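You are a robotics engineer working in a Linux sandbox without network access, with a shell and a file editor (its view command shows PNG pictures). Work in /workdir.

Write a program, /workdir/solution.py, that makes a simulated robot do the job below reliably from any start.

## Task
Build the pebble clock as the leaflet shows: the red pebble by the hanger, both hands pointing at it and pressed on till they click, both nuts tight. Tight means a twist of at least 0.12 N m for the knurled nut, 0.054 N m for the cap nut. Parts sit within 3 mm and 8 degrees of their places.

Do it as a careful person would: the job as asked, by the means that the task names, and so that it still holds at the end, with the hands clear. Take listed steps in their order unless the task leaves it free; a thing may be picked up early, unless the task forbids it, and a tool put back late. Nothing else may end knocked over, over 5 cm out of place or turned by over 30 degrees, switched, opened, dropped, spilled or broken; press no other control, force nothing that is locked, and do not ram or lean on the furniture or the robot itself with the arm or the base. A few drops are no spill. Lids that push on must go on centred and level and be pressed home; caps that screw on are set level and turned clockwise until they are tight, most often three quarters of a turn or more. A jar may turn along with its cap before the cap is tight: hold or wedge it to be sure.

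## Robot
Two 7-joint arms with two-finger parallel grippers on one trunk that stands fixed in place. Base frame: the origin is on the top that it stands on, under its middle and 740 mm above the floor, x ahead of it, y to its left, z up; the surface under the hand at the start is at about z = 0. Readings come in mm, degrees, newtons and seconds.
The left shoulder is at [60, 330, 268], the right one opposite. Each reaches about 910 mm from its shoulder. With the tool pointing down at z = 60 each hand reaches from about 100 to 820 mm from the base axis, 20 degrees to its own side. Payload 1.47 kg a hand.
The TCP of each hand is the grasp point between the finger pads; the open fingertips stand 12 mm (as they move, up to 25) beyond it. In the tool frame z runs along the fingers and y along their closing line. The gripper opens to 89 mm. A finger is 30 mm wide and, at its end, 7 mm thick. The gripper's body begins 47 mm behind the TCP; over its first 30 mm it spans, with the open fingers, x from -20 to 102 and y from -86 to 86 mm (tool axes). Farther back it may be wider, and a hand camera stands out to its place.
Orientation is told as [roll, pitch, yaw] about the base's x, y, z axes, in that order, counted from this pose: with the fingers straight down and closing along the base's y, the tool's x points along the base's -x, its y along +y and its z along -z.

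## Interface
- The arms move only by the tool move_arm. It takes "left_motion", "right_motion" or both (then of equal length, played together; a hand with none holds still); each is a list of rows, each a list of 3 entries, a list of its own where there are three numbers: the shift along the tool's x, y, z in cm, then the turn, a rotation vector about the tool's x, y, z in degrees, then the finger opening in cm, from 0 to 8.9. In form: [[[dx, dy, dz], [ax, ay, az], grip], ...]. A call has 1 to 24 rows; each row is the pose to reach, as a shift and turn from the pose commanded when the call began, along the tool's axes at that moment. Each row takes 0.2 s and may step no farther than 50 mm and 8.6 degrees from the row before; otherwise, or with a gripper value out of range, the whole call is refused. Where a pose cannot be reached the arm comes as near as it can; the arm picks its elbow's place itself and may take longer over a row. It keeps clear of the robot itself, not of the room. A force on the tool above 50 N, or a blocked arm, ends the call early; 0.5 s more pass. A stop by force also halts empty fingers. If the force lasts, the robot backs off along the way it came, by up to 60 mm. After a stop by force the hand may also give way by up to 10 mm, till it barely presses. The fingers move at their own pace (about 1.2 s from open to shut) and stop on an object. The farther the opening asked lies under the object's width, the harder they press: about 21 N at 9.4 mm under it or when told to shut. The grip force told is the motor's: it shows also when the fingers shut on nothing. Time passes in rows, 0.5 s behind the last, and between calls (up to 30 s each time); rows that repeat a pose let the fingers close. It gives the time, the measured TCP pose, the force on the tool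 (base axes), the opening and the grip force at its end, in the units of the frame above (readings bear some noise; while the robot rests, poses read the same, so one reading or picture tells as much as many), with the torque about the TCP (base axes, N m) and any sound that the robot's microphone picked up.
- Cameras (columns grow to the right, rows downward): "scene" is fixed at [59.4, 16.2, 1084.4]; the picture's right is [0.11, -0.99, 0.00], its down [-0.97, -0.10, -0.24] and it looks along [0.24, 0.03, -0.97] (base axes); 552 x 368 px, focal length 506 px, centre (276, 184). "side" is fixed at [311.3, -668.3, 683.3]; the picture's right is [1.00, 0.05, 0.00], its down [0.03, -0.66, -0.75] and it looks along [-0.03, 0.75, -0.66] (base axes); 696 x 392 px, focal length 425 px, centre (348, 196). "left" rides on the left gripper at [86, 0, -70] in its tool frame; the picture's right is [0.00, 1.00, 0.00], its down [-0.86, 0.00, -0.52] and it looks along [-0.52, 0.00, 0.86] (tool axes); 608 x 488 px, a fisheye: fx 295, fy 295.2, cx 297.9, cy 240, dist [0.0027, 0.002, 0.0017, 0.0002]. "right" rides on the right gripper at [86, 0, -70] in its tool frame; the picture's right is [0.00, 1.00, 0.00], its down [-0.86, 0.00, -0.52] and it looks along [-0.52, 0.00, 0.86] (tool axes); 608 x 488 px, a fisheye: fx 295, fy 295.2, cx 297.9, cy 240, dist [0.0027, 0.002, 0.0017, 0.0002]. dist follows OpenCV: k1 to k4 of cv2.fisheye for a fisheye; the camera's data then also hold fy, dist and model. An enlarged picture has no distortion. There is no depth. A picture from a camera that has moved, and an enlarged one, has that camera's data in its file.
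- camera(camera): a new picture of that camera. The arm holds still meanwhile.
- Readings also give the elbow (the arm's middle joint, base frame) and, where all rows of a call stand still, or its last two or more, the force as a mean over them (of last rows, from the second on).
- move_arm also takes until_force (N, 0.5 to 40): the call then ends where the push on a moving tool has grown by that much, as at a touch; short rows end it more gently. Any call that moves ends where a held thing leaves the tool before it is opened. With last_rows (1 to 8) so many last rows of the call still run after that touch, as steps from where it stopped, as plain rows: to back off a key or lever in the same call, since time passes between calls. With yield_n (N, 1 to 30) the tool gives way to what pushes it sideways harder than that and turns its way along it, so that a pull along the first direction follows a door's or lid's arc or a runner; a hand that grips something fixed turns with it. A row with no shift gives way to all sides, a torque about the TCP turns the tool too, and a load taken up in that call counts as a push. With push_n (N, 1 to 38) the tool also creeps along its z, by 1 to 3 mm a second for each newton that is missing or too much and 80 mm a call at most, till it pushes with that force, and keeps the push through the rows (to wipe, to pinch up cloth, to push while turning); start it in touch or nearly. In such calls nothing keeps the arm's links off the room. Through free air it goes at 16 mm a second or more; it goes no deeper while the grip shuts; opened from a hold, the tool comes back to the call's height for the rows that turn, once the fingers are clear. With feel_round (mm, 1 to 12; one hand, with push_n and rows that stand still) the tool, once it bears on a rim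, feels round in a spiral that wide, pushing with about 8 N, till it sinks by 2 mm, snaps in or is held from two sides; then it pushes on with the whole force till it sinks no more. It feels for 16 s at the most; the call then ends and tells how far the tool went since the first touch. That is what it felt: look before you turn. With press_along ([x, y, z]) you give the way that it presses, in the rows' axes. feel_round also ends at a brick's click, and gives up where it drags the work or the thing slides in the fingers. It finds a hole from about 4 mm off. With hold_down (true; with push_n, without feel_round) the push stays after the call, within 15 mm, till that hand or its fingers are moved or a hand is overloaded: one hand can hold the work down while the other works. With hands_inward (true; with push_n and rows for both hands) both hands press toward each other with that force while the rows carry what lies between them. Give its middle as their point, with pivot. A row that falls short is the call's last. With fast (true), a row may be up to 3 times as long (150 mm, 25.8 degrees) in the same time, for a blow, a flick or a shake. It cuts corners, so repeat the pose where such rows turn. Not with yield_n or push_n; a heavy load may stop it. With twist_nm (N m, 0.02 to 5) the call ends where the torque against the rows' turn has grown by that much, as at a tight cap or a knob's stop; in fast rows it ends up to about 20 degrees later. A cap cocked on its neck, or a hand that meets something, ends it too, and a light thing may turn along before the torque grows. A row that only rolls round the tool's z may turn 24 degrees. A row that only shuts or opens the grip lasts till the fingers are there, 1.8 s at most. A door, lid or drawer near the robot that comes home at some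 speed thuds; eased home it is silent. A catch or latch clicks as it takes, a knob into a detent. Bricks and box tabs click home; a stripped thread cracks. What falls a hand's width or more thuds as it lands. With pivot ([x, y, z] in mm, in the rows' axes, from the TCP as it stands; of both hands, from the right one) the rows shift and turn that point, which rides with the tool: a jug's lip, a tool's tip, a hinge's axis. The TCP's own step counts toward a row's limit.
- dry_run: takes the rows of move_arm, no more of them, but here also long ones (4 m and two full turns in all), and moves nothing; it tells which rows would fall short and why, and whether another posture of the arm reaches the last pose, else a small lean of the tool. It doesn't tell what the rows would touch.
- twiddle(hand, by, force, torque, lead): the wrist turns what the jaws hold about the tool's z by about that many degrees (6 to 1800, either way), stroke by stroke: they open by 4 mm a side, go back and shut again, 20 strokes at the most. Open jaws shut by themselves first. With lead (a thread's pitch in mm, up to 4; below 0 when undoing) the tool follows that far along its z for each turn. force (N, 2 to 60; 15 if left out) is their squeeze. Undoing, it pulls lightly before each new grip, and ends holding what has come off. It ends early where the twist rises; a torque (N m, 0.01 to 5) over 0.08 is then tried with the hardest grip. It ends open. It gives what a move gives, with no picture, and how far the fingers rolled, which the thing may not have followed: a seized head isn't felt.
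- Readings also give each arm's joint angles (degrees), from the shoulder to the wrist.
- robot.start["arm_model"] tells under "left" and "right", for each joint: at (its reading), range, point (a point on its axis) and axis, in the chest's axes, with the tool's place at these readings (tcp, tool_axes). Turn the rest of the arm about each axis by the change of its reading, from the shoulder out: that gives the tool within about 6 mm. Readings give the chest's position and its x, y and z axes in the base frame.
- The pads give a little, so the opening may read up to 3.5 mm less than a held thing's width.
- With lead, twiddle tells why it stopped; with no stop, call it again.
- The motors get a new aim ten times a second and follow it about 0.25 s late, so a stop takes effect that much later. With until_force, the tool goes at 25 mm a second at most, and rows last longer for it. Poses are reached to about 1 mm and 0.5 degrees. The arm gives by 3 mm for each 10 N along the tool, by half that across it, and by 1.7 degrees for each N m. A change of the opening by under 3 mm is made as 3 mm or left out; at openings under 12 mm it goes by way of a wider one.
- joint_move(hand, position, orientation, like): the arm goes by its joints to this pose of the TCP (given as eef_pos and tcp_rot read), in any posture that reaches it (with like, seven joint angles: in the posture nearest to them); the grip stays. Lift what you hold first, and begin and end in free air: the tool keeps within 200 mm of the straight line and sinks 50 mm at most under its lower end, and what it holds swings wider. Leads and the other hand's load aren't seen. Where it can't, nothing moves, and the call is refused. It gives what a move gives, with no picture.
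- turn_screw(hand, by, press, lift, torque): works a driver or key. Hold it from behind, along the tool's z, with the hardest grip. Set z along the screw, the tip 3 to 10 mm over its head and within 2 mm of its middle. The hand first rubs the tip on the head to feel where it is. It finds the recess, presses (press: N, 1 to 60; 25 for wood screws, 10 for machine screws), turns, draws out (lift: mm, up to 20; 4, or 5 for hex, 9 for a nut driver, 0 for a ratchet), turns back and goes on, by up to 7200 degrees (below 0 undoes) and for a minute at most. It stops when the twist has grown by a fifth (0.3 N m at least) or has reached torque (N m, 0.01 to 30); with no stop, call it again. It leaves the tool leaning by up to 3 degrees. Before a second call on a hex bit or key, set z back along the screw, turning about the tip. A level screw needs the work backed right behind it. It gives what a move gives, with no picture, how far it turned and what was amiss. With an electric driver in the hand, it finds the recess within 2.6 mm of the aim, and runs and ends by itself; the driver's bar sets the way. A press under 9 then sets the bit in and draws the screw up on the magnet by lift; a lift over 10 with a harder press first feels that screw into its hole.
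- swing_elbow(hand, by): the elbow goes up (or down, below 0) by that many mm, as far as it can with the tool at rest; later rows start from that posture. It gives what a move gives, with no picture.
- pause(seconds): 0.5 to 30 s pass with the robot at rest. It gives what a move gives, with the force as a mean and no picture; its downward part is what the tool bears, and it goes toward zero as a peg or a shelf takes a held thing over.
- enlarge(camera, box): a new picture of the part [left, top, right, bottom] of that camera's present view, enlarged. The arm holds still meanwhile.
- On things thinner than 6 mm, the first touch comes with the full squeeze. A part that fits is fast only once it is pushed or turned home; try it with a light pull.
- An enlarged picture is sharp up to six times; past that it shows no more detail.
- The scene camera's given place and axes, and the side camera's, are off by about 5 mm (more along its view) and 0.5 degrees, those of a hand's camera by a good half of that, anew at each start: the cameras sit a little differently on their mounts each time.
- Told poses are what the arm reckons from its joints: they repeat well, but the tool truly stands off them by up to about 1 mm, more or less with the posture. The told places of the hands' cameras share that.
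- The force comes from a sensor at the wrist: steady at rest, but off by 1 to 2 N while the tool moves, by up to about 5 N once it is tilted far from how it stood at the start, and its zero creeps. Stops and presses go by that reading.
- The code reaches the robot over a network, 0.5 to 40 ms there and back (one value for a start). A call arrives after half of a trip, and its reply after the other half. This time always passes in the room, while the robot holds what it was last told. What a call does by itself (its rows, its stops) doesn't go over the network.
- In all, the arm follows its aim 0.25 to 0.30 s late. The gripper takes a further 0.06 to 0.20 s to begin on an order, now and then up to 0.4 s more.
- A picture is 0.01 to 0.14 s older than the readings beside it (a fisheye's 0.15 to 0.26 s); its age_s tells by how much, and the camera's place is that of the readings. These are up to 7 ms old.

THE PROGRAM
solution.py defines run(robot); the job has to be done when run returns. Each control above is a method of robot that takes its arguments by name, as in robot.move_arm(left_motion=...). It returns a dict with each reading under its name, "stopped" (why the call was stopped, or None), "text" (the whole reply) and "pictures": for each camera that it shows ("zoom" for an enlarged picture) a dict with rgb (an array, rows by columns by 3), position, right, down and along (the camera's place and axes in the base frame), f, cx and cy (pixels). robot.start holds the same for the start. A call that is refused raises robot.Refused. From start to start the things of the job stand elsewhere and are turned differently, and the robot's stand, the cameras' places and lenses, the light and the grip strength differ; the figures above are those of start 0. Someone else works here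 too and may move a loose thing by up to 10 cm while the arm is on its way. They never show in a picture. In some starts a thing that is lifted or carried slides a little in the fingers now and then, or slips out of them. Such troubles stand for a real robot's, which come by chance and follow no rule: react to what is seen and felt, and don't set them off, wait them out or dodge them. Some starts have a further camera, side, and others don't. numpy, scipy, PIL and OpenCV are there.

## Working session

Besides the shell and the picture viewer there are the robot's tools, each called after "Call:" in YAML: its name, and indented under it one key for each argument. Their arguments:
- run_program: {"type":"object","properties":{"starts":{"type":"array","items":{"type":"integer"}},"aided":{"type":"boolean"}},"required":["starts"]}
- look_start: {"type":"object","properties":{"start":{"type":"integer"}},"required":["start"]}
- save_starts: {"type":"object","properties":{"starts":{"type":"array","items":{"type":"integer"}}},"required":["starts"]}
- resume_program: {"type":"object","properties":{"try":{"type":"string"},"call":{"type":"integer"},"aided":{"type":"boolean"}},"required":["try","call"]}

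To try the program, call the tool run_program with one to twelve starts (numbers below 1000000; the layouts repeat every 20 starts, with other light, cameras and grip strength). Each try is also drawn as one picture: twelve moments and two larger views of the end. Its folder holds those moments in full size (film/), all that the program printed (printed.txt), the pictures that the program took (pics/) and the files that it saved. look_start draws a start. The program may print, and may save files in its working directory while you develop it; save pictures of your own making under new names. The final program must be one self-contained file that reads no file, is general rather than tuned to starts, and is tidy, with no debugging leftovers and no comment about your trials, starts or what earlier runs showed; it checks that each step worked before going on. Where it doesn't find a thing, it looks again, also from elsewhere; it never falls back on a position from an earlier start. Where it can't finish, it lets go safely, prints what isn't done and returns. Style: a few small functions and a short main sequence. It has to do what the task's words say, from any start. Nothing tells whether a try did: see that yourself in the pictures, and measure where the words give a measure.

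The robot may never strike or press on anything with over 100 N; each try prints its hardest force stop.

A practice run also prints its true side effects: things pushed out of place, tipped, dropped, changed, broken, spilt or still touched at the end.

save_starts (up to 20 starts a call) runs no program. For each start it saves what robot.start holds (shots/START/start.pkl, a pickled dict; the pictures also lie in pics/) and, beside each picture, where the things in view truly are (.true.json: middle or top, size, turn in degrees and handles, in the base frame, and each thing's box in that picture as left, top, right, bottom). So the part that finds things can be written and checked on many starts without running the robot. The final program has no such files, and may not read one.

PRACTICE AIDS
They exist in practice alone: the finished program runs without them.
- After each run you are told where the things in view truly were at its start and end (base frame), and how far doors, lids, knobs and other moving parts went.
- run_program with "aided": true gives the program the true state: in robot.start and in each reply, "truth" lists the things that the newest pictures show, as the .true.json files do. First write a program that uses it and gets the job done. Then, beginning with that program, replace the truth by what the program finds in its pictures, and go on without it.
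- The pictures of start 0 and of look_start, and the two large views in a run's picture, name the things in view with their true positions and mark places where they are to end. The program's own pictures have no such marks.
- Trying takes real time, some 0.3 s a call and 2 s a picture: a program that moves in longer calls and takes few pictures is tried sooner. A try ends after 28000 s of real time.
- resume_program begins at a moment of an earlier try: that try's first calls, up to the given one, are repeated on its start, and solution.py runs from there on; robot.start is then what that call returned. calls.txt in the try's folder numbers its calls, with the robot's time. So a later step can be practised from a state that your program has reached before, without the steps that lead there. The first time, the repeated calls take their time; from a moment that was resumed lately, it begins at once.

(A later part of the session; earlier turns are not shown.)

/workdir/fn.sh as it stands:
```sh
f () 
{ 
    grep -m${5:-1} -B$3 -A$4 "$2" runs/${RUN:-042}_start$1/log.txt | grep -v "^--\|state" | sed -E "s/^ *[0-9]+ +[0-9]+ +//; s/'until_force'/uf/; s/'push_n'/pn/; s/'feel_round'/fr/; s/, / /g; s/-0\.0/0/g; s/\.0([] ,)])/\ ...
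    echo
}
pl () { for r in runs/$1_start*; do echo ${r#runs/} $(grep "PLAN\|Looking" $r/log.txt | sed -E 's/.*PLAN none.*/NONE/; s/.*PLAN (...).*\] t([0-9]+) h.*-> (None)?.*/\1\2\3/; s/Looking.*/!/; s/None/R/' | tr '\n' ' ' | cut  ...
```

Call:
run_program:
  starts: [60,61,63,64,65,66,67,69,72,78]
  aided: true

```text
start 60: the program ran to its end; ended at 1282 s after 697 calls; force stops 0; side effects: none; picture: runs/058_start60/film.png
truly, at the start (base frame, mm): clock dial middle [315.0, 71.0, 33.0], turned -95.0 degrees; pegged pebble middle [360.0, -212.0, 24.0], turned -168.0 degrees; pegged pebble middle [264.0, 366.0, 23.0], turned 85.0 degrees; pegged pebble middle [264.0, 310.0, 23.0], turned -155.0 degrees; pegged pebble middle [300.0, -285.0, 17.0], turned 76.0 degrees; pegged pebble middle [264.0, 254.0, 23.0], turned 43.0 degrees; pegged pebble middle [320.0, 366.0, 23.0], turned -129.0 degrees; pegged pebble middle [402.0, -136.0, 14.0], turned -154.0 degrees; pegged pebble middle [320.0, 310.0, 23.0], turned -136.0 degrees; pegged pebble middle [320.0, 254.0, 23.0], turned 129.0 degrees; pegged pebble middle [399.0, -284.0, 24.0], turned -113.0 degrees; pegged pebble middle [376.0, 366.0, 23.0], turned 177.0 degrees; pegged pebble middle [376.0, 310.0, 23.0], turned -177.0 degrees; knurled nut middle [300.0, -203.0, 18.0], turned 74.0 degrees; hour hand middle [229.0, -96.0, 5.0], turned -125.0 degrees; minute hand middle [214.0, -297.0, 15.0], turned -55.0 degrees
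truly, at the end (base frame, mm): clock dial middle [313.0, 68.0, 33.0], turned -95.0 degrees; pegged pebble middle [360.0, -212.0, 24.0], turned -168.0 degrees; pegged pebble middle [264.0, 366.0, 23.0], turned 85.0 degrees; pegged pebble middle [264.0, 310.0, 23.0], turned -155.0 degrees; pegged pebble middle [300.0, -285.0, 17.0], turned 76.0 degrees; pegged pebble middle [264.0, 254.0, 23.0], turned 43.0 degrees; pegged pebble middle [320.0, 366.0, 23.0], turned -129.0 degrees; pegged pebble middle [402.0, -136.0, 14.0], turned -154.0 degrees; pegged pebble middle [320.0, 310.0, 23.0], turned -136.0 degrees; pegged pebble middle [320.0, 254.0, 23.0], turned 129.0 degrees; pegged pebble middle [399.0, -284.0, 24.0], turned -113.0 degrees; pegged pebble middle [376.0, 366.0, 23.0], turned 177.0 degrees; pegged pebble middle [376.0, 310.0, 23.0], turned -177.0 degrees; knurled nut middle [299.0, 69.0, 38.0], turned 77.0 degrees; hour hand middle [557.0, 351.0, 5.0], turned 28.0 degrees; minute hand middle [214.0, -297.0, 15.0], turned -55.0 degrees
dropped on purpose x1
the hour hand is not where it was let go x1
the hour hand was not found x7
Not done: red pebble, grey pebble, grey pebble, black pebble, grey pebble, grey pebble, black pebble, grey peb x1
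1185  1281 end

start 61: the program ran to its end; ended at 1127 s after 534 calls; force stops 0; side effects: none; picture: runs/058_start61/film.png
truly, at the start (base frame, mm): clock dial middle [228.0, 94.0, 33.0], turned 70.0 degrees; pegged pebble middle [311.0, -72.0, 14.0], turned -39.0 degrees; pegged pebble middle [214.0, 416.0, 23.0], turned 85.0 degrees; pegged pebble middle [214.0, 360.0, 23.0], turned -155.0 degrees; pegged pebble middle [299.0, -210.0, 24.0], turned 14.0 degrees; pegged pebble middle [214.0, 304.0, 23.0], turned 43.0 degrees; pegged pebble middle [270.0, 416.0, 23.0], turned -129.0 degrees; pegged pebble middle [393.0, -159.0, 14.0], turned 136.0 degrees; pegged pebble middle [270.0, 360.0, 23.0], turned -136.0 degrees; pegged pebble middle [270.0, 304.0, 23.0], turned 129.0 degrees; pegged pebble middle [405.0, -235.0, 14.0], turned 7.0 degrees; pegged pebble middle [326.0, 416.0, 23.0], turned 177.0 degrees; pegged pebble middle [326.0, 360.0, 23.0], turned -177.0 degrees; knurled nut middle [240.0, -158.0, 18.0], turned 90.0 degrees; hour hand middle [228.0, -106.0, 13.0], turned -26.0 degrees; minute hand middle [228.0, -322.0, 5.0], turned 127.0 degrees
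truly, at the end (base frame, mm): clock dial middle [226.0, 93.0, 33.0], turned 70.0 degrees; pegged pebble middle [311.0, -72.0, 14.0], turned -38.0 degrees; pegged pebble middle [214.0, 416.0, 23.0], turned 85.0 degrees; pegged pebble middle [214.0, 360.0, 23.0], turned -155.0 degrees; pegged pebble middle [299.0, -210.0, 24.0], turned 14.0 degrees; pegged pebble middle [214.0, 304.0, 23.0], turned 43.0 degrees; pegged pebble middle [270.0, 416.0, 23.0], turned -129.0 degrees; pegged pebble middle [393.0, -159.0, 14.0], turned 136.0 degrees; pegged pebble middle [270.0, 360.0, 23.0], turned -136.0 degrees; pegged pebble middle [270.0, 304.0, 23.0], turned 129.0 degrees; pegged pebble middle [405.0, -235.0, 14.0], turned 7.0 degrees; pegged pebble middle [326.0, 416.0, 23.0], turned 177.0 degrees; pegged pebble middle [326.0, 360.0, 23.0], turned -177.0 degrees; knurled nut middle [240.0, 88.0, 38.0], turned 86.0 degrees; hour hand middle [226.0, 93.0, 48.0], turned 71.0 degrees; minute hand middle [218.0, 96.0, 57.0], turned 69.0 degrees
dropped on purpose x2
Not done: red pebble, grey pebble, grey pebble, black pebble, grey pebble, grey pebble, black pebble, grey peb x1
 998  1126 end

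start 63: the program ran to its end; ended at 1184 s after 576 calls; force stops 0; side effects: none; picture: runs/058_start63/film.png
truly, at the start (base frame, mm): clock dial middle [341.0, 68.0, 33.0], turned -95.0 degrees; pegged pebble middle [341.0, -223.0, 24.0], turned -157.0 degrees; pegged pebble middle [264.0, 366.0, 23.0], turned 85.0 degrees; pegged pebble middle [264.0, 310.0, 23.0], turned -155.0 degrees; pegged pebble middle [336.0, -282.0, 24.0], turned 9.0 degrees; pegged pebble middle [264.0, 254.0, 23.0], turned 43.0 degrees; pegged pebble middle [320.0, 366.0, 23.0], turned -129.0 degrees; pegged pebble middle [417.0, -111.0, 14.0], turned 42.0 degrees; pegged pebble middle [320.0, 310.0, 23.0], turned -136.0 degrees; pegged pebble middle [320.0, 254.0, 23.0], turned 129.0 degrees; pegged pebble middle [480.0, -230.0, 14.0], turned 42.0 degrees; pegged pebble middle [376.0, 366.0, 23.0], turned 177.0 degrees; pegged pebble middle [376.0, 310.0, 23.0], turned -177.0 degrees; knurled nut middle [281.0, -226.0, 18.0], turned 86.0 degrees; hour hand middle [227.0, -155.0, 13.0], turned -60.0 degrees; minute hand middle [244.0, -332.0, 13.0], turned -96.0 degrees
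truly, at the end (base frame, mm): clock dial middle [340.0, 68.0, 33.0], turned -95.0 degrees; pegged pebble middle [340.0, -223.0, 24.0], turned -157.0 degrees; pegged pebble middle [264.0, 366.0, 23.0], turned 85.0 degrees; pegged pebble middle [264.0, 310.0, 23.0], turned -155.0 degrees; pegged pebble middle [336.0, -282.0, 24.0], turned 9.0 degrees; pegged pebble middle [264.0, 254.0, 23.0], turned 43.0 degrees; pegged pebble middle [320.0, 366.0, 23.0], turned -129.0 degrees; pegged pebble middle [417.0, -111.0, 14.0], turned 42.0 degrees; pegged pebble middle [320.0, 310.0, 23.0], turned -136.0 degrees; pegged pebble middle [320.0, 254.0, 23.0], turned 129.0 degrees; pegged pebble middle [480.0, -230.0, 14.0], turned 42.0 degrees; pegged pebble middle [376.0, 366.0, 23.0], turned 177.0 degrees; pegged pebble middle [376.0, 310.0, 23.0], turned -177.0 degrees; knurled nut middle [326.0, 69.0, 38.0], turned 86.0 degrees; hour hand middle [341.0, 68.0, 48.0], turned -94.0 degrees; minute hand middle [349.0, 67.0, 57.0], turned -95.0 degrees
dropped on purpose x2
Not done: red pebble, grey pebble, grey pebble, black pebble, grey pebble, grey pebble, black pebble, grey peb x1
1024  1183 end

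start 64: the program ran to its end; ended at 1332 s after 681 calls; force stops 0; side effects: none; picture: runs/058_start64/film.png
truly, at the start (base frame, mm): clock dial middle [306.0, 75.0, 33.0], turned -90.0 degrees; pegged pebble middle [349.0, -200.0, 24.0], turned -152.0 degrees; pegged pebble middle [265.0, 365.0, 23.0], turned 84.0 degrees; pegged pebble middle [263.0, 309.0, 23.0], turned -157.0 degrees; pegged pebble middle [349.0, -260.0, 24.0], turned 14.0 degrees; pegged pebble middle [262.0, 253.0, 23.0], turned 41.0 degrees; pegged pebble middle [321.0, 363.0, 23.0], turned -131.0 degrees; pegged pebble middle [425.0, -62.0, 10.0], turned -48.0 degrees; pegged pebble middle [319.0, 307.0, 23.0], turned -138.0 degrees; pegged pebble middle [318.0, 251.0, 23.0], turned 127.0 degrees; pegged pebble middle [476.0, -228.0, 14.0], turned -66.0 degrees; pegged pebble middle [377.0, 362.0, 23.0], turned 175.0 degrees; pegged pebble middle [375.0, 306.0, 23.0], turned -179.0 degrees; knurled nut middle [290.0, -208.0, 18.0], turned 90.0 degrees; hour hand middle [300.0, -94.0, 5.0], turned 85.0 degrees; minute hand middle [205.0, -355.0, 5.0], turned 95.0 degrees
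truly, at the end (base frame, mm): clock dial middle [302.0, 72.0, 33.0], turned -90.0 degrees; pegged pebble middle [349.0, -200.0, 24.0], turned -152.0 degrees; pegged pebble middle [265.0, 365.0, 23.0], turned 84.0 degrees; pegged pebble middle [263.0, 309.0, 23.0], turned -157.0 degrees; pegged pebble middle [349.0, -260.0, 24.0], turned 14.0 degrees; pegged pebble middle [262.0, 253.0, 23.0], turned 41.0 degrees; pegged pebble middle [321.0, 363.0, 23.0], turned -131.0 degrees; pegged pebble middle [425.0, -62.0, 10.0], turned -48.0 degrees; pegged pebble middle [319.0, 307.0, 23.0], turned -138.0 degrees; pegged pebble middle [318.0, 251.0, 23.0], turned 127.0 degrees; pegged pebble middle [475.0, -135.0, 10.0], turned -101.0 degrees; pegged pebble middle [377.0, 362.0, 23.0], turned 175.0 degrees; pegged pebble middle [375.0, 306.0, 23.0], turned -179.0 degrees; knurled nut middle [287.0, 72.0, 38.0], turned 86.0 degrees; hour hand middle [303.0, 72.0, 48.0], turned -90.0 degrees; minute hand middle [311.0, 72.0, 57.0], turned -90.0 degrees
dropped on purpose x2
Not done: red pebble, grey pebble, grey pebble, black pebble, grey pebble, grey pebble, black pebble, grey peb x1
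1192  1332 end

start 65: the program ran to its end; ended at 1111 s after 535 calls; force stops 0; side effects: none; picture: runs/058_start65/film.png
truly, at the start (base frame, mm): clock dial middle [326.0, 55.0, 33.0], turned -85.0 degrees; pegged pebble middle [349.0, -200.0, 24.0], turned -152.0 degrees; pegged pebble middle [264.0, 366.0, 23.0], turned 85.0 degrees; pegged pebble middle [264.0, 310.0, 23.0], turned -155.0 degrees; pegged pebble middle [349.0, -260.0, 24.0], turned 14.0 degrees; pegged pebble middle [264.0, 254.0, 23.0], turned 43.0 degrees; pegged pebble middle [320.0, 366.0, 23.0], turned -129.0 degrees; pegged pebble middle [444.0, -192.0, 14.0], turned -139.0 degrees; pegged pebble middle [320.0, 310.0, 23.0], turned -136.0 degrees; pegged pebble middle [320.0, 254.0, 23.0], turned 129.0 degrees; pegged pebble middle [496.0, -234.0, 14.0], turned -3.0 degrees; pegged pebble middle [376.0, 366.0, 23.0], turned 177.0 degrees; pegged pebble middle [376.0, 310.0, 23.0], turned -177.0 degrees; knurled nut middle [290.0, -208.0, 18.0], turned 90.0 degrees; hour hand middle [215.0, -104.0, 5.0], turned -80.0 degrees; minute hand middle [230.0, -367.0, 5.0], turned 173.0 degrees
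truly, at the end (base frame, mm): clock dial middle [325.0, 55.0, 33.0], turned -85.0 degrees; pegged pebble middle [349.0, -200.0, 24.0], turned -152.0 degrees; pegged pebble middle [264.0, 366.0, 23.0], turned 85.0 degrees; pegged pebble middle [264.0, 310.0, 23.0], turned -155.0 degrees; pegged pebble middle [349.0, -260.0, 24.0], turned 14.0 degrees; pegged pebble middle [264.0, 254.0, 23.0], turned 43.0 degrees; pegged pebble middle [320.0, 366.0, 23.0], turned -129.0 degrees; pegged pebble middle [444.0, -192.0, 14.0], turned -139.0 degrees; pegged pebble middle [320.0, 310.0, 23.0], turned -136.0 degrees; pegged pebble middle [320.0, 254.0, 23.0], turned 129.0 degrees; pegged pebble middle [496.0, -234.0, 14.0], turned -3.0 degrees; pegged pebble middle [376.0, 366.0, 23.0], turned 177.0 degrees; pegged pebble middle [376.0, 310.0, 23.0], turned -177.0 degrees; knurled nut middle [311.0, 54.0, 38.0], turned 95.0 degrees; hour hand middle [326.0, 55.0, 48.0], turned -85.0 degrees; minute hand middle [334.0, 55.0, 57.0], turned -85.0 degrees
dropped on purpose x2
Not done: red pebble, grey pebble, grey pebble, black pebble, grey pebble, grey pebble, black pebble, grey peb x1
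 968  1110 end

start 66: the program ran to its end; ended at 1284 s after 739 calls; force stops 0; side effects: none; picture: runs/058_start66/film.png
truly, at the start (base frame, mm): clock dial middle [332.0, 36.0, 33.0], turned -100.0 degrees; pegged pebble middle [342.0, -208.0, 24.0], turned -141.0 degrees; pegged pebble middle [264.0, 366.0, 23.0], turned 85.0 degrees; pegged pebble middle [264.0, 310.0, 23.0], turned -155.0 degrees; pegged pebble middle [354.0, -266.0, 24.0], turned 26.0 degrees; pegged pebble middle [264.0, 254.0, 23.0], turned 43.0 degrees; pegged pebble middle [320.0, 366.0, 23.0], turned -129.0 degrees; pegged pebble middle [404.0, -138.0, 22.0], turned -125.0 degrees; pegged pebble middle [320.0, 310.0, 23.0], turned -136.0 degrees; pegged pebble middle [320.0, 254.0, 23.0], turned 129.0 degrees; pegged pebble middle [409.0, -255.0, 24.0], turned -86.0 degrees; pegged pebble middle [376.0, 366.0, 23.0], turned 177.0 degrees; pegged pebble middle [376.0, 310.0, 23.0], turned -177.0 degrees; knurled nut middle [285.0, -228.0, 18.0], turned 102.0 degrees; hour hand middle [103.0, -77.0, 5.0], turned 23.0 degrees; minute hand middle [202.0, -336.0, 9.0], turned 70.0 degrees
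truly, at the end (base frame, mm): clock dial middle [331.0, 37.0, 33.0], turned -100.0 degrees; pegged pebble middle [342.0, -208.0, 24.0], turned -141.0 degrees; pegged pebble middle [264.0, 366.0, 23.0], turned 85.0 degrees; pegged pebble middle [264.0, 310.0, 23.0], turned -155.0 degrees; pegged pebble middle [354.0, -266.0, 24.0], turned 26.0 degrees; pegged pebble middle [264.0, 254.0, 23.0], turned 43.0 degrees; pegged pebble middle [320.0, 366.0, 23.0], turned -129.0 degrees; pegged pebble middle [404.0, -138.0, 22.0], turned -125.0 degrees; pegged pebble middle [320.0, 310.0, 23.0], turned -136.0 degrees; pegged pebble middle [320.0, 254.0, 23.0], turned 129.0 degrees; pegged pebble middle [409.0, -255.0, 24.0], turned -86.0 degrees; pegged pebble middle [376.0, 366.0, 23.0], turned 177.0 degrees; pegged pebble middle [376.0, 310.0, 23.0], turned -177.0 degrees; knurled nut middle [317.0, 39.0, 38.0], turned 99.0 degrees; hour hand middle [332.0, 38.0, 48.0], turned -96.0 degrees; minute hand middle [340.0, 36.0, 57.0], turned -98.0 degrees
dropped on purpose x2
the hour hand is not where it was let go x1
the cap nut was not found x7
Not done: red pebble, grey pebble, grey pebble, black pebble, grey pebble, grey pebble, black pebble, grey peb x1
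1228  1283 end

start 67: the program ran to its end; ended at 1631 s after 828 calls; force stops 0; side effects: none; picture: runs/058_start67/film.png
truly, at the start (base frame, mm): clock dial middle [281.0, -6.0, 33.0], turned -10.0 degrees; pegged pebble middle [287.0, -149.0, 11.0], turned 21.0 degrees; pegged pebble middle [214.0, 316.0, 23.0], turned 85.0 degrees; pegged pebble middle [214.0, 260.0, 23.0], turned -155.0 degrees; pegged pebble middle [300.0, -310.0, 24.0], turned 14.0 degrees; pegged pebble middle [214.0, 204.0, 23.0], turned 43.0 degrees; pegged pebble middle [270.0, 316.0, 23.0], turned -129.0 degrees; pegged pebble middle [413.0, -211.0, 14.0], turned 98.0 degrees; pegged pebble middle [270.0, 260.0, 23.0], turned -136.0 degrees; pegged pebble middle [270.0, 204.0, 23.0], turned 129.0 degrees; pegged pebble middle [411.0, -320.0, 14.0], turned -143.0 degrees; pegged pebble middle [326.0, 316.0, 23.0], turned 177.0 degrees; pegged pebble middle [326.0, 260.0, 23.0], turned -177.0 degrees; knurled nut middle [240.0, -258.0, 18.0], turned 90.0 degrees; hour hand middle [169.0, -208.0, 13.0], turned -65.0 degrees; minute hand middle [62.0, -188.0, 5.0], turned -48.0 degrees
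truly, at the end (base frame, mm): clock dial middle [281.0, -6.0, 33.0], turned -10.0 degrees; pegged pebble middle [293.0, -161.0, 12.0], turned -8.0 degrees; pegged pebble middle [214.0, 316.0, 23.0], turned 85.0 degrees; pegged pebble middle [214.0, 260.0, 23.0], turned -155.0 degrees; pegged pebble middle [300.0, -310.0, 24.0], turned 14.0 degrees; pegged pebble middle [214.0, 204.0, 23.0], turned 43.0 degrees; pegged pebble middle [270.0, 316.0, 23.0], turned -129.0 degrees; pegged pebble middle [413.0, -211.0, 14.0], turned 98.0 degrees; pegged pebble middle [270.0, 260.0, 23.0], turned -136.0 degrees; pegged pebble middle [270.0, 204.0, 23.0], turned 129.0 degrees; pegged pebble middle [411.0, -320.0, 14.0], turned -143.0 degrees; pegged pebble middle [326.0, 316.0, 23.0], turned 177.0 degrees; pegged pebble middle [326.0, 260.0, 23.0], turned -177.0 degrees; knurled nut middle [279.0, -20.0, 38.0], turned 100.0 degrees; hour hand middle [281.0, -5.0, 48.0], turned -9.0 degrees; minute hand middle [283.0, 3.0, 57.0], turned -10.0 degrees
dropped on purpose x2
the cap nut is no longer where it was x2
the cap nut does not get tight x1
Not done: red pebble, grey pebble, grey pebble, black pebble, grey pebble, grey pebble, black pebble, grey peb x1
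1421  1631 end

start 69: the program ran to its end; ended at 1163 s after 556 calls; force stops 0; side effects: none; picture: runs/058_start69/film.png
truly, at the start (base frame, mm): clock dial middle [341.0, 37.0, 33.0], turned -91.0 degrees; pegged pebble middle [349.0, -200.0, 24.0], turned -152.0 degrees; pegged pebble middle [264.0, 366.0, 23.0], turned 85.0 degrees; pegged pebble middle [264.0, 310.0, 23.0], turned -155.0 degrees; pegged pebble middle [349.0, -260.0, 24.0], turned 14.0 degrees; pegged pebble middle [264.0, 254.0, 23.0], turned 43.0 degrees; pegged pebble middle [320.0, 366.0, 23.0], turned -129.0 degrees; pegged pebble middle [421.0, -158.0, 22.0], turned 92.0 degrees; pegged pebble middle [320.0, 310.0, 23.0], turned -136.0 degrees; pegged pebble middle [320.0, 254.0, 23.0], turned 129.0 degrees; pegged pebble middle [457.0, -240.0, 14.0], turned 17.0 degrees; pegged pebble middle [376.0, 366.0, 23.0], turned 177.0 degrees; pegged pebble middle [376.0, 310.0, 23.0], turned -177.0 degrees; knurled nut middle [290.0, -208.0, 18.0], turned 90.0 degrees; hour hand middle [241.0, -125.0, 10.0], turned -17.0 degrees; minute hand middle [290.0, -396.0, 5.0], turned -93.0 degrees
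truly, at the end (base frame, mm): clock dial middle [337.0, 31.0, 33.0], turned -91.0 degrees; pegged pebble middle [349.0, -200.0, 24.0], turned -152.0 degrees; pegged pebble middle [264.0, 366.0, 23.0], turned 85.0 degrees; pegged pebble middle [264.0, 310.0, 23.0], turned -155.0 degrees; pegged pebble middle [349.0, -260.0, 24.0], turned 14.0 degrees; pegged pebble middle [264.0, 254.0, 23.0], turned 43.0 degrees; pegged pebble middle [320.0, 366.0, 23.0], turned -129.0 degrees; pegged pebble middle [364.0, -162.0, 22.0], turned 103.0 degrees; pegged pebble middle [320.0, 310.0, 23.0], turned -136.0 degrees; pegged pebble middle [320.0, 254.0, 23.0], turned 129.0 degrees; pegged pebble middle [457.0, -240.0, 14.0], turned 17.0 degrees; pegged pebble middle [376.0, 366.0, 23.0], turned 177.0 degrees; pegged pebble middle [376.0, 310.0, 23.0], turned -177.0 degrees; knurled nut middle [322.0, 31.0, 38.0], turned 91.0 degrees; hour hand middle [337.0, 31.0, 48.0], turned -90.0 degrees; minute hand middle [345.0, 31.0, 57.0], turned -90.0 degrees
dropped on purpose x2
Not done: red pebble, grey pebble, grey pebble, black pebble, grey pebble, grey pebble, black pebble, grey peb x1
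1007  1163 end

start 72: the program ran to its end; ended at 1233 s after 702 calls; force stops 0; side effects: none; picture: runs/058_start72/film.png
truly, at the start (base frame, mm): clock dial middle [307.0, 40.0, 33.0], turned -89.0 degrees; pegged pebble middle [349.0, -200.0, 24.0], turned -152.0 degrees; pegged pebble middle [264.0, 366.0, 23.0], turned 85.0 degrees; pegged pebble middle [264.0, 310.0, 23.0], turned -155.0 degrees; pegged pebble middle [349.0, -260.0, 24.0], turned 14.0 degrees; pegged pebble middle [264.0, 254.0, 23.0], turned 43.0 degrees; pegged pebble middle [320.0, 366.0, 23.0], turned -129.0 degrees; pegged pebble middle [398.0, -147.0, 22.0], turned -104.0 degrees; pegged pebble middle [320.0, 310.0, 23.0], turned -136.0 degrees; pegged pebble middle [320.0, 254.0, 23.0], turned 129.0 degrees; pegged pebble middle [454.0, -225.0, 14.0], turned -64.0 degrees; pegged pebble middle [376.0, 366.0, 23.0], turned 177.0 degrees; pegged pebble middle [376.0, 310.0, 23.0], turned -177.0 degrees; knurled nut middle [290.0, -208.0, 18.0], turned 90.0 degrees; hour hand middle [237.0, -116.0, 5.0], turned 69.0 degrees; minute hand middle [341.0, -368.0, 5.0], turned 157.0 degrees
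truly, at the end (base frame, mm): clock dial middle [307.0, 40.0, 33.0], turned -89.0 degrees; pegged pebble middle [349.0, -201.0, 24.0], turned -152.0 degrees; pegged pebble middle [264.0, 366.0, 23.0], turned 85.0 degrees; pegged pebble middle [264.0, 310.0, 23.0], turned -155.0 degrees; pegged pebble middle [350.0, -260.0, 24.0], turned 14.0 degrees; pegged pebble middle [264.0, 254.0, 23.0], turned 43.0 degrees; pegged pebble middle [320.0, 366.0, 23.0], turned -129.0 degrees; pegged pebble middle [398.0, -147.0, 22.0], turned -104.0 degrees; pegged pebble middle [320.0, 310.0, 23.0], turned -136.0 degrees; pegged pebble middle [320.0, 254.0, 23.0], turned 129.0 degrees; pegged pebble middle [454.0, -225.0, 14.0], turned -64.0 degrees; pegged pebble middle [376.0, 366.0, 23.0], turned 177.0 degrees; pegged pebble middle [376.0, 310.0, 23.0], turned -177.0 degrees; knurled nut middle [292.0, 39.0, 38.0], turned 95.0 degrees; hour hand middle [308.0, 39.0, 48.0], turned -90.0 degrees; minute hand middle [316.0, 41.0, 57.0], turned -87.0 degrees
dropped on purpose x2
the cap nut is not in the fingers x1
the cap nut was not found x7
Not done: red pebble, grey pebble, grey pebble, black pebble, grey pebble, grey pebble, black pebble, grey peb x1
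1101  1232 end

start 78: the program ran to its end; ended at 1615 s after 847 calls; force stops 0; side effects: none; picture: runs/058_start78/film.png
truly, at the start (base frame, mm): clock dial middle [318.0, 14.0, 33.0], turned -90.0 degrees; pegged pebble middle [350.0, -250.0, 24.0], turned -152.0 degrees; pegged pebble middle [264.0, 316.0, 23.0], turned 85.0 degrees; pegged pebble middle [264.0, 260.0, 23.0], turned -155.0 degrees; pegged pebble middle [350.0, -310.0, 24.0], turned 14.0 degrees; pegged pebble middle [264.0, 204.0, 23.0], turned 43.0 degrees; pegged pebble middle [320.0, 316.0, 23.0], turned -129.0 degrees; pegged pebble middle [441.0, -190.0, 14.0], turned 98.0 degrees; pegged pebble middle [320.0, 260.0, 23.0], turned -136.0 degrees; pegged pebble middle [320.0, 204.0, 23.0], turned 129.0 degrees; pegged pebble middle [464.0, -299.0, 14.0], turned -172.0 degrees; pegged pebble middle [376.0, 316.0, 23.0], turned 177.0 degrees; pegged pebble middle [376.0, 260.0, 23.0], turned -177.0 degrees; knurled nut middle [290.0, -258.0, 18.0], turned 90.0 degrees; hour hand middle [161.0, -167.0, 5.0], turned -52.0 degrees; minute hand middle [252.0, -436.0, 5.0], turned 80.0 degrees
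truly, at the end (base frame, mm): clock dial middle [316.0, 14.0, 33.0], turned -90.0 degrees; pegged pebble middle [350.0, -250.0, 24.0], turned -152.0 degrees; pegged pebble middle [264.0, 316.0, 23.0], turned 85.0 degrees; pegged pebble middle [264.0, 260.0, 23.0], turned -155.0 degrees; pegged pebble middle [350.0, -310.0, 24.0], turned 14.0 degrees; pegged pebble middle [264.0, 204.0, 23.0], turned 43.0 degrees; pegged pebble middle [320.0, 316.0, 23.0], turned -129.0 degrees; pegged pebble middle [441.0, -190.0, 14.0], turned 98.0 degrees; pegged pebble middle [320.0, 260.0, 23.0], turned -136.0 degrees; pegged pebble middle [320.0, 204.0, 23.0], turned 129.0 degrees; pegged pebble middle [464.0, -299.0, 14.0], turned -172.0 degrees; pegged pebble middle [376.0, 316.0, 23.0], turned 177.0 degrees; pegged pebble middle [376.0, 260.0, 23.0], turned -177.0 degrees; knurled nut middle [302.0, 14.0, 38.0], turned 93.0 degrees; hour hand middle [317.0, 14.0, 48.0], turned -90.0 degrees; minute hand middle [325.0, 13.0, 57.0], turned -91.0 degrees
a part is out of reach x1
dropped on purpose x2
the cap nut does not get tight x1
Not done: red pebble, grey pebble, grey pebble, black pebble, grey pebble, grey pebble, black pebble, grey peb x1
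1443  1614 end
```

```bash
cd /workdir && . ./fn.sh; pl 058; export RUN=058 W=210; f 60 'is not where' 8 6; f 60 'locate dark .55' 0 0 5;  f 66 'DROP cap' 0 12; f 72 'not in the fingers' 10 8
```

```text
058_start60 knu0 hou0 ! hou179R hou180R ! ! ! ! ! ! ! !
058_start61 knu0 hou0 ! hou0R hou0 min0 cap0R ! cap0
058_start63 knu0 hou0 ! hou0 min0 cap0 ! cap0R cap0
058_start64 knu0 hou0 ! hou90R hou0 min0 cap0R ! cap89R cap91R cap0
058_start65 knu0 hou0 ! hou0 min0 cap0R ! cap0
058_start66 knu0 hou0 ! NONE NONE NONE hou177R ! hou0 min10 cap0 ! ! ! ! ! ! ! !
058_start67 knu0R knu0 hou0 ! hou14 min0 cap0R ! cap0R ! cap0R ! cap0R cap0 ! cap0R cap0
058_start69 knu0 hou14 ! hou0 min0 cap0 ! cap0R cap0
058_start72 knu0 hou0 ! hou0 min0 cap0 ! cap90R cap0 ! ! ! ! ! ! ! !
058_start78 knu0 NONE ! hou0 ! hou0 min0 cap0 ! cap0R cap0 ! cap0
inspect #354 hour h [483.7 427.7 4.7] t180 h28 n 104 sc 0.77 fill 0.97 OK ('d' [0.4 0 -0.1] [0 1 0]) | true d[-0.3 0 -0.7] t180 y118.0
#359 l 3 {uf: 4} [483.6 427.4 31.3] [0 -28 35] F [-0.1 0.4 0.2] g24.1/0 [z5 t180 y118]
#360 l 1 {} [483.6 427.5 31.4] [0 -28 35] F [0 0.4 0.6] g14.7/27 [z5 t180 y117]
#361 l 3 {uf: 6} [483.9 427.2 105.1] [0 -28 35] F [-0.1 0.3 0] g14.7/27 [z78 t180 y117]
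#365 l 2 {uf: 3} [525.5 384.4 42.2] [1 54 111] F [0.1 -0.2 1] g14.7/27 [z22 t99 y-160] STOP2 touch
#366 l 1 {} [525.5 384.5 42.1] [1 54 111] F [-0.1 0.3 0.4] g23.4/0 [z5 t0 y28]
route l [503 378 142] [446 341 142] [[455 349 142] [412 321 142]]
locate dark [535 360 37] 5 l [] -> None  18s
Looking again: the hour hand is not where it was let go
strays 31 loose 6 fitted 1
locate dark [316 179 9] 5 l [('bla' 0 0.1) ('gre' 0 0.1) ('hou' 0.48 0.26)] -> None  27s
Looking again: the hour hand was not found
#429 l 1 {} [364.6 206.1 80.6] [0 0 -150] F [0 0.1 -0.1] g88.9/0 [z5 t0 y28]
strays 27 loose 6 fitted 1


DROP cap nut [290 -56 117]
#520 l 1 {} [290 -56.8 117.2] [0 -25 -176] F [0.5 0 0.5] g40.4/0 
Looking again: dropped on purpose
strays 25 loose 4 fitted 3
Looking again: the cap nut was not found
strays 31 loose 4 fitted 3
locate dark [539 -157 9] 5 r [('bla' 0 0.17) ('gre' 0 0.18) ('hou' 0 0.35)] -> None  32s
Looking again: the cap nut was not found
strays 32 loose 4 fitted 3
Looking again: the cap nut was not found

#456 l 3 {uf: 6} [266.8 -259.9 107] [-1 46 55] F [-1.4 -1.6 -0.2] g13.9/26 
route l [267 -260 107] [495 377 102] [[278 -130 120] [449 348 120]]
#460 l 2 {uf: 3} [494.8 376.7 28.8] [0 -10 55] F [-1.2 0.4 -0.7] g13.9/26 
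#461 l 1 {} [495.6 377.1 29.5] [0 -10 55] F [-0.7 0.1 -0.5] g23.3/0 
locate brass [505 390 8] 3 l [('knu' 0.54 0.36) ('cap' 0.75 0.76)] -> cap nu [502.3 387.4 4.6] t0 h-28 | true none 17s
PLAN cap nu [502.3 387.4 4.6] t0 h-28 l yaw -168 lean 0 roll 0 off 0 depth 1.2 w 13.7 hold 1.4 -> [0 0] [292 38 90] yaw -183 tip 0 t0 short 0 cost [30.7] 4.4s
inspect #477 cap nu [502.3 387.4 4.6] t0 h-28 n 56 sc 0.63 fill 0.98 OK ('d' [-0.3 -0.3 0] [0 0 0]) | true none
#482 l 3 {uf: 4} [501.3 387.2 27.4] [0 0 -169] F [-1.1 -0.1 -0.3] g22.8/0 
#483 l 1 {} [502.4 387.4 27.3] [0 0 -169] F [-1 -0.2 -0.7] g4.1/0 
Looking again: the cap nut is not in the fingers
#484 l 1 {} [502.5 387.4 27.4] [0 0 -169] F [-1 -0.1 -0.4] g4.1/0 
strays 33 loose 4 fitted 3
Looking again: the cap nut was not found
strays 33 loose 4 fitted 3
Looking again: the cap nut was not found
strays 35 loose 4 fitted 3
```

```bash
cd /workdir && ls runs/058_start60 | head -50 | tr '\n' ' '; ls runs/058_start60/pics | wc -l; ls runs/058_start60/pics | sed -n '190,230p' | tr '\n' ' '; cat mont.py; grep -n "_save" dev.py | head -2 | cut -c1-600
```

```text
0086_survey.jpg 0101_loc.jpg 0101_loc.pk 0107_loc.jpg 0107_loc.pk 0122_loc.jpg 0122_loc.pk 0133_loc.jpg 0142_loc.jpg 0151_loc.jpg 0160_loc.jpg 0160_loc.pk 0169_loc.jpg 0169_loc.pk 0178_loc.jpg 0187_loc.jpg 0196_loc.jpg 0216.state 0216_loc.jpg 0216_loc.pk 0220_ins.jpg 0232_ins.jpg 0263.state 0263_ins.jpg 0270_ins.jpg 0308_survey.jpg 0317.state 0317_loc.jpg 0317_loc.pk 0324_ins.jpg 0350.state 0350_loc.jpg 0350_loc.pk 0354_ins.jpg 0384_loc.jpg 0384_loc.pk 0411_survey.jpg 0428.state 0428_loc.jpg 0428_loc.pk 0456_survey.jpg 0475.state 0475_loc.jpg 0475_loc.pk 0504.state 0504_survey.jpg 0532.state 0532_survey.jpg 0560_survey.jpg 0568_loc.jpg 372
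418_zoom.png 421_zoom.json 421_zoom.png 424_zoom.json 424_zoom.png 428_zoom.json 428_zoom.png 432_zoom.json 432_zoom.png 436_zoom.json 436_zoom.png 439_zoom.json 439_zoom.png 442_zoom.json 442_zoom.png 445_zoom.json 445_zoom.png 450_zoom.json 450_zoom.png 453_zoom.json 453_zoom.png 457_zoom.json 457_zoom.png 460_zoom.json 460_zoom.png 465_zoom.json 465_zoom.png 468_zoom.json 468_zoom.png 471_zoom.json 471_zoom.png 474_zoom.json 474_zoom.png 477_zoom.json 477_zoom.png 483_zoom.json 483_zoom.png 486_zoom.json 486_zoom.png 489_zoom.json 489_zoom.png import sys,cv2,numpy as np
def mont(files,out,cols=2,scale=1.0,label=True):
    ims=[]
    for f in files:
        im=cv2.imread(f) if isinstance(f,str) else f
        if scale!=1: im=cv2.resize(im,None,fx=scale,fy=scale,interpolation=cv2.INTER_CUBIC if scale>1 else cv2.INTER_AREA)
        else: im=im.copy()
        if label and isinstance(f,str): cv2.putText(im,f.split('/')[-1][:-4],(3,14),0,0.5,(0,255,255),1)
        ims.append(im)
    h=max(i.shape[0] for i in ims); w=max(i.shape[1] for i in ims)
    rows=(len(ims)+cols-1)//cols
    M=np.zeros((rows*h,cols*w,3),np.uint8)
    for k,i in enumerate(ims):
        M[k//cols*h:k//cols*h+i.shape[0],k%cols*w:k%cols*w+i.shape[1]]=i
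    cv2.imwrite(out,M)
if __name__=='__main__':
    mont(sys.argv[4:],sys.argv[1],int(sys.argv[2]),float(sys.argv[3]))
44:def _save(tag,views,parts):
61:    _log('locate',colour,_f(near,0),len(_S['views']),_S['views'] and _S['views'][0].arm.name[0],_S['scores'][-3:],'->',_part(r),_true(r),'%.0fs'%_S['dt']); _save('loc',_S['views'],[r])
```

View /workdir/runs/058_start72/film.png

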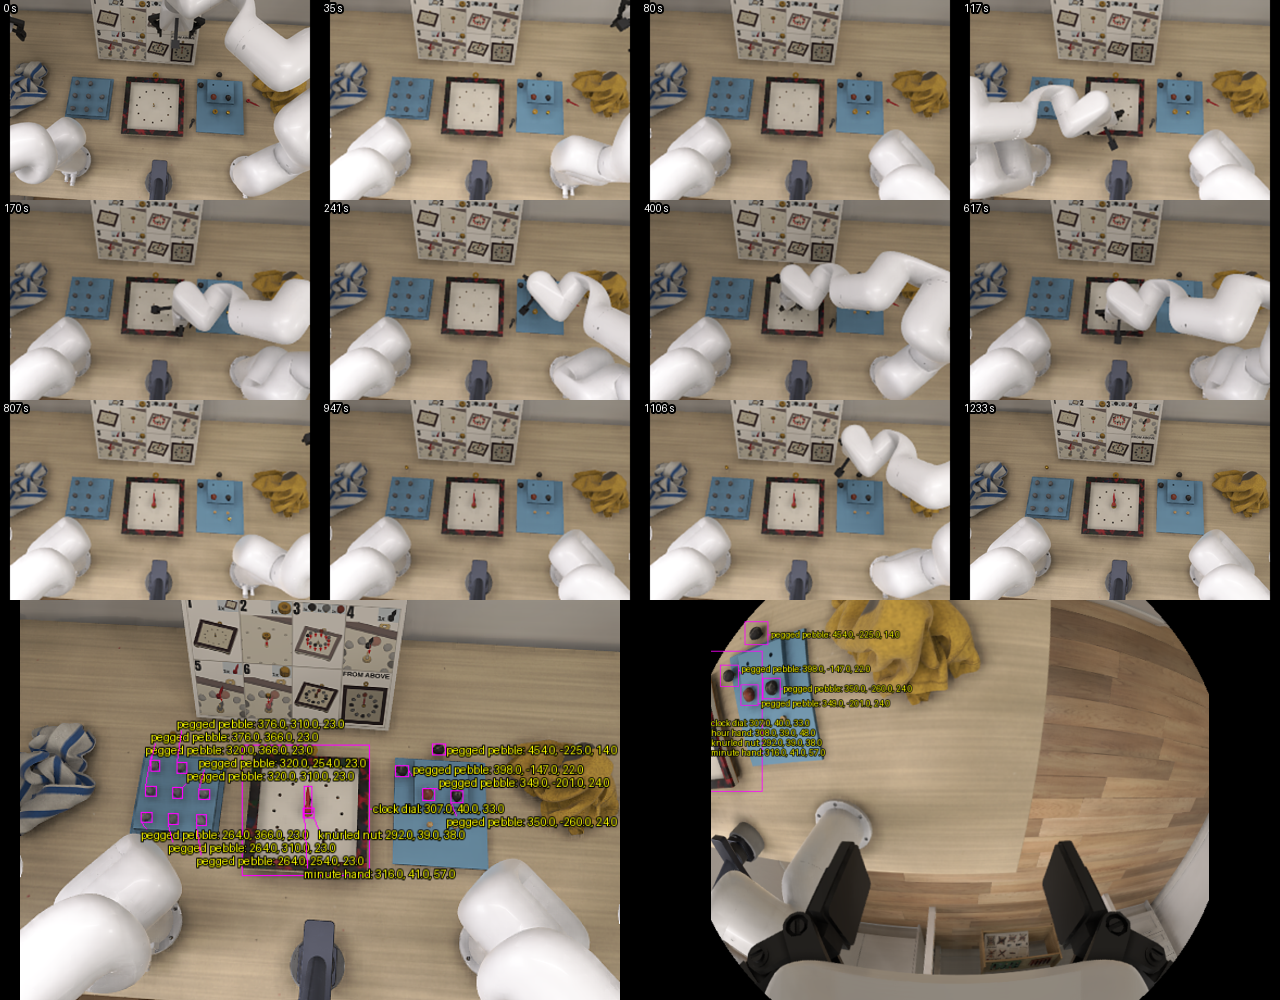

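```bash
cd /workdir && sed -n 60,240p src/c_see.py; ls runs/058_start72/*survey* runs/058_start60/*survey* runs/058_start66/*survey* | tr '\n' ' '
```

```text
    def px(self, points):
        d = (np.asarray(points, float) - self.p) @ self.A
        return d[..., :2] / np.maximum(d[..., 2:], 1) * self.f + self.centre

    def ray(self, uv):
        d = (np.asarray(uv, float) - self.centre) / self.f
        return unit(np.concatenate([d, np.ones_like(d[..., :1])], -1) @ self.A.T)

    def on(self, uv, z):
        d = self.ray(uv)
        return self.p + d * ((z - self.p[2]) / d[..., 2:])

    def scale(self, point):
        return self.f / dist(self.p, point)

    def shows(self, points):
        uv = self.px(points)
        return ((uv >= 0) & (uv < self.shape[::-1])).all(-1)

    def cover(self, solids):
        """The pixels covered by these convex solids."""
        return fill(self.shape, [self.px(s) for s in solids])

    def flat(self, image, z):
        """The image as a map of the level plane at height z."""
        corners = np.float32([[0, 0], [0, 400], [400, 400], [400, 0]])
        H = cv2.getPerspectiveTransform(corners, np.float32(cells(self.on(corners, z))))
        return cv2.warpPerspective(image.astype(np.float32), H, SIZE[::-1])

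    def colour(self, name, strict=False):
        """The pixels of one material, told by their colour against the dial's white."""
        r, g, b = np.moveaxis(np.log(self.rgb / self.arm.white + .03), -1, 0)
        warm, green, light = r - b, g - (r + b) / 2, (r + g + b) / 3
        tint = cv2.GaussianBlur(np.clip(green, -.04, .04), (0, 0), 2)       # alike in sun and shade
        plain, yellow = (green > -.09) & (green < .13), warm + 4 * tint
        blue, wood = warm < -.35, plain & (yellow > .125) & (warm > 0) & (warm < .4)
        if name == 'dark':
            blend = morph(blue, cv2.MORPH_DILATE, 7) & morph(wood, cv2.MORPH_DILATE, 7)
            stone = np.where(self.dial | self.walls, (warm < -.065) & (light < -.2), yellow < .07)
            stone |= (tint < -.011) & (warm < .15) & (self.dial | ~self.walls)
            grey = ~blue & ~blend & (stone | ((warm < .1) & (light < -.7)))
            sunk = cv2.morphologyEx(light, cv2.MORPH_BLACKHAT, np.ones((int(30 * self.f / self.p[2]),) * 2))
            shaded = (sunk > .7) & (light < np.where(warm > -.25, -1.2, -1.7))
            return plain & (grey | ((warm < .1) & (light < -1.65)) if strict else grey | shaded)
        return {'blue': blue, 'wood': wood,
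                'red': (green < -.09) & (warm > .15), 'brass': (green > .13) & (warm > 0)}[name]


# ---------------------------------------------------------------- fitting a part to its outlines

TURNS = np.vstack([[spin(a) for a in range(0, 360, 1)], Rotation.random(1500, random_state=0).as_matrix()])
SHIFTS = np.random.default_rng(0).normal(0, 1, (len(TURNS), 3)) * [3, 3, 5]


def patch(view, colour, near, reach):
    """The border of the patch of this colour near a point, in a list that is empty if there is none."""
    scale, spot = view.scale(near), tuple(map(float, view.px(near)))
    mask = morph(morph(view.colour(colour) & ~view.hidden, cv2.MORPH_OPEN, .6 * scale), cv2.MORPH_CLOSE, 1.6 * scale)
    blobs = [(cv2.pointPolygonTest(c, spot, True) / scale, cv2.contourArea(c) / scale ** 2, c) for c in contours(mask)[:8]]
    blobs = sorted((b for b in blobs if b[0] > -reach and b[1] > 12), key=lambda b: -min(b[0], 0) - b[1] ** .5)
    return [c for _, _, c in blobs[:1]]


def outline(view, colour, near, reach):
    rays = edges(view, patch(view, colour, near, reach), view.scale(near), .7)
    return rays[dist(rays @ np.r_[near, 1], 0) < 42]


def thickest(views, colour, near):
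    """The point that lies deepest within the patches of all views: a stone's or a hub's middle."""
    points = near + grid(*[np.arange(-size, size + 1, 1.5) for size in (27, 27, 15)])
    depths = -dist(points, near) / 20
    for view in views:
        mask = cv2.drawContours(np.zeros(view.shape, np.uint8), patch(view, colour, near, 14), -1, 1, -1)
        depths += lookup(cv2.distanceTransform(mask, cv2.DIST_L2, 5), view.px(points)) / view.scale(near)
    return points[depths.argmax()]


def edges(view, borders, scale, search):
    """The edges found within some mm of the first border. Each is a ray, given as the plane that
    grazes the part there and the plane across that (normal and offset)."""
    if not borders:
        return np.zeros((0, 2, 4))
    c, every = borders[0][:, 0].astype(float), max(2, int(.9 * scale))
    c, along = c[::every], unit(gaussian_filter1d(c, 1.1 * scale, 0, order=1, mode='wrap'))[::every]
    out, steps = np.c_[-along[:, 1], along[:, 0]], np.arange(-search - .2, search + .25, .1) * scale
    profile = sample(np.sqrt(view.rgb), c[:, None] + out[:, None] * steps[:, None])
    contrast = dist(profile[:, 4:], profile[:, :-4])
    c = c + out * steps[2:-2][contrast.argmax(1), None]
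    beyond = c + out * scale
    good = (contrast.max(1) > .45) & ~lookup(view.hidden, beyond) & ((beyond > 0) & (beyond < view.shape[::-1])).all(1)
    grazing = unit(np.cross(view.ray(c), view.ray(c + along)))
    normals = np.stack([grazing, np.cross(grazing, view.ray(c))], 1)[good]
    return np.concatenate([normals, -normals @ view.p[:, None]], -1)


def misfit(pieces, rays, p, R):
    """For each pose and ray: the gap to the nearest piece, how far aside that touches, and its lever."""
    normals, across = (np.float32(rays[:, k, :3] @ R) for k in (0, 1))
    tops = np.stack([piece[(normals @ np.float32(piece.T)).argmax(-1)] for piece in pieces])
    gaps, aside = ((tops * n).sum(-1) + p @ rays[:, k, :3].T + rays[:, k, 3] for k, n in enumerate((normals, across)))
    aside = np.maximum(abs(aside) - 7, 0)
    nearest = (gaps ** 2 + aside ** 2).argmin(0), *np.indices(gaps.shape[1:])
    return gaps[nearest], aside[nearest], tops[nearest] @ R.transpose(0, 2, 1)


def settle(pieces, sides, p, R, widths, firm=0):
    """Robust Gauss-Newton steps for many poses at once, and how well they then fit (0 to 1).

    sides holds the rays of each view, which may all be shifted a little. firm (6 x 6) holds the
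    poses near their start."""
    rays, shifts = np.vstack(sides), block_diag(*(side[:, 0, :3] for side in sides))
    n, hold = rays[:, 0, :3], block_diag(np.zeros((6, 6)) + firm, np.eye(3 * len(sides)) * 4)
    damping, total = np.diag([.1] * 3 + [.002] * (len(hold) - 3)), np.zeros((len(p), len(hold), 1))
    fixed = [np.broadcast_to(a, (len(p), *a.shape)) for a in (n, shifts)]
    for width in widths:
        gaps, aside, levers = misfit(pieces, rays, p, R)
        gaps = gaps + total[:, 6:, 0] @ shifts.T
        agree = 1 / (1 + (gaps ** 2 + aside ** 2) / width ** 2)
        J = np.concatenate([fixed[0], np.cross(levers, n) * np.pi / 180, fixed[1]], -1)
        JW = (J * agree[..., None] ** 2).transpose(0, 2, 1)
        step = -np.linalg.solve(JW @ J + hold + damping, JW @ gaps[..., None] + hold @ total)
        total += step
        p, R = p + step[:, :3, 0], Rotation.from_rotvec(step[:, 3:6, 0], degrees=True).as_matrix() @ R
    return p, R, agree.mean(1)


def polish(part, views, firm=0):
    """The part fitted to the edges along its own silhouettes, and how well it fits."""
    p, R = part.p, part.R
    for search in (1.6, .9):
        solids = [piece @ R.T + p for piece in part.visible()]
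        sides = [edges(v, contours(v.cover(solids) & ~v.hidden), v.scale(p), search) for v in views]
        if sum(map(len, sides)) < 10:
            return part, 0
        (p,), (R,), (score,) = settle(part.visible(), sides, p[None], R[None], (.8, .5, .3, .3, .3), firm)
    part = Part(part.kind, p, R)
    return part, score * (np.median([filled(view, part) for view in views]) > .72)


def stiffness(axes, give):
    """A hold on a pose that may be off by so much along and about the axes."""
    frame = np.kron(np.eye(2), axes)
    return frame @ np.diag(.5 / np.square(give)) @ frame.T


def recognise(kind, views, sides, near):
    """Such a part posed to explain the views, and how well it fits their edges and their patches."""
    pieces, rays = Part(kind, UP, DOWN).visible(), np.vstack(sides)
    middle = least_squares(lambda x: rays.reshape(-1, 4) @ np.r_[x, 1], near, loss='cauchy', f_scale=15).x
    origins = middle - TURNS @ np.mean([piece.mean(0) for piece in pieces], 0)
    p, R = np.vstack([origins + SHIFTS, near + SHIFTS / 2]), np.vstack([TURNS, TURNS])
    for every, widths, keep in ((len(rays) // 70 + 1, (5, 3, 2, 1.2, .8), 160), (2, (1.5, 1, .6, .4, .3), 10), (1, (.3,) * 6, 1)):
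        p, R, scores = settle(pieces, [side[::every] for side in sides], p, R, widths)
        best = np.argsort(-scores * (1 + .05 * (R[:, 2, 2] > .98)))[:keep]
        p, R = p[best], R[best]
    flip = kind == 'knurled nut' and R[0, 2, 2] < 0       # it looks the same from both sides
    part, score = polish(Part(kind, p[0], R[0] @ DOWN if flip else R[0]), views)
    if part.tilt() < (4.5 if 'hand' in kind else 14):
        part, score = polish(Part(kind, part.p, upright(part.R)), views, stiffness(np.eye(3), (9, 9, 9, .01, .01, 9)))
    return part, score, scores.max()


def follow(part, view, firm):
    """The part near its expected pose as one view shows it, and how well it fits."""
    rays = outline(view, COLOURS[part.kind], part.p, 8)
    if len(rays) < 10:
        return part, 0
    p, R, _ = settle(part.visible(), [rays], part.p[None], part.R[None], (5, 3, 2, 1.2, .8, .5, .4), firm)
    return polish(Part(part.kind, p[0], R[0]), [view], firm)


def filled(view, part):
    """The share of the part's visible silhouette that has the part's colour."""
    inside = view.cover([piece @ part.R.T + part.p for piece in part.visible()]) & ~view.hidden
    mask = morph(view.colour(COLOURS[part.kind]), cv2.MORPH_CLOSE, 3 * view.scale(part.p))
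    return (mask & inside).sum() / max(inside.sum(), 1)


def shown(part, views, default):
    return max((filled(view, part) for view in views if view.shows(part.p)), default=default)
runs/058_start60/0086_survey.jpg runs/058_start60/0308_survey.jpg runs/058_start60/0411_survey.jpg runs/058_start60/0456_survey.jpg runs/058_start60/0504_survey.jpg runs/058_start60/0532_survey.jpg runs/058_start60/0560_survey.jpg runs/058_start60/0630_survey.jpg runs/058_start60/0676_survey.jpg runs/058_start66/0086_survey.jpg runs/058_start66/0264_survey.jpg runs/058_start66/0390_survey.jpg runs/058_start66/0549_survey.jpg runs/058_start66/0577_survey.jpg runs/058_start66/0625_survey.jpg runs/058_start66/0653_survey.jpg runs/058_start66/0681_survey.jpg runs/058_start66/0709_survey.jpg runs/058_start66/0737_survey.jpg runs/058_start72/0086_survey.jpg runs/058_start72/0299_survey.jpg runs/058_start72/0435_survey.jpg runs/058_start72/0512_survey.jpg runs/058_start72/0540_survey.jpg runs/058_start72/0568_survey.jpg runs/058_start72/0596_survey.jpg runs/058_start72/0644_survey.jpg runs/058_start72/0672_survey.jpg runs/058_start72/0700_survey.jpg 
```

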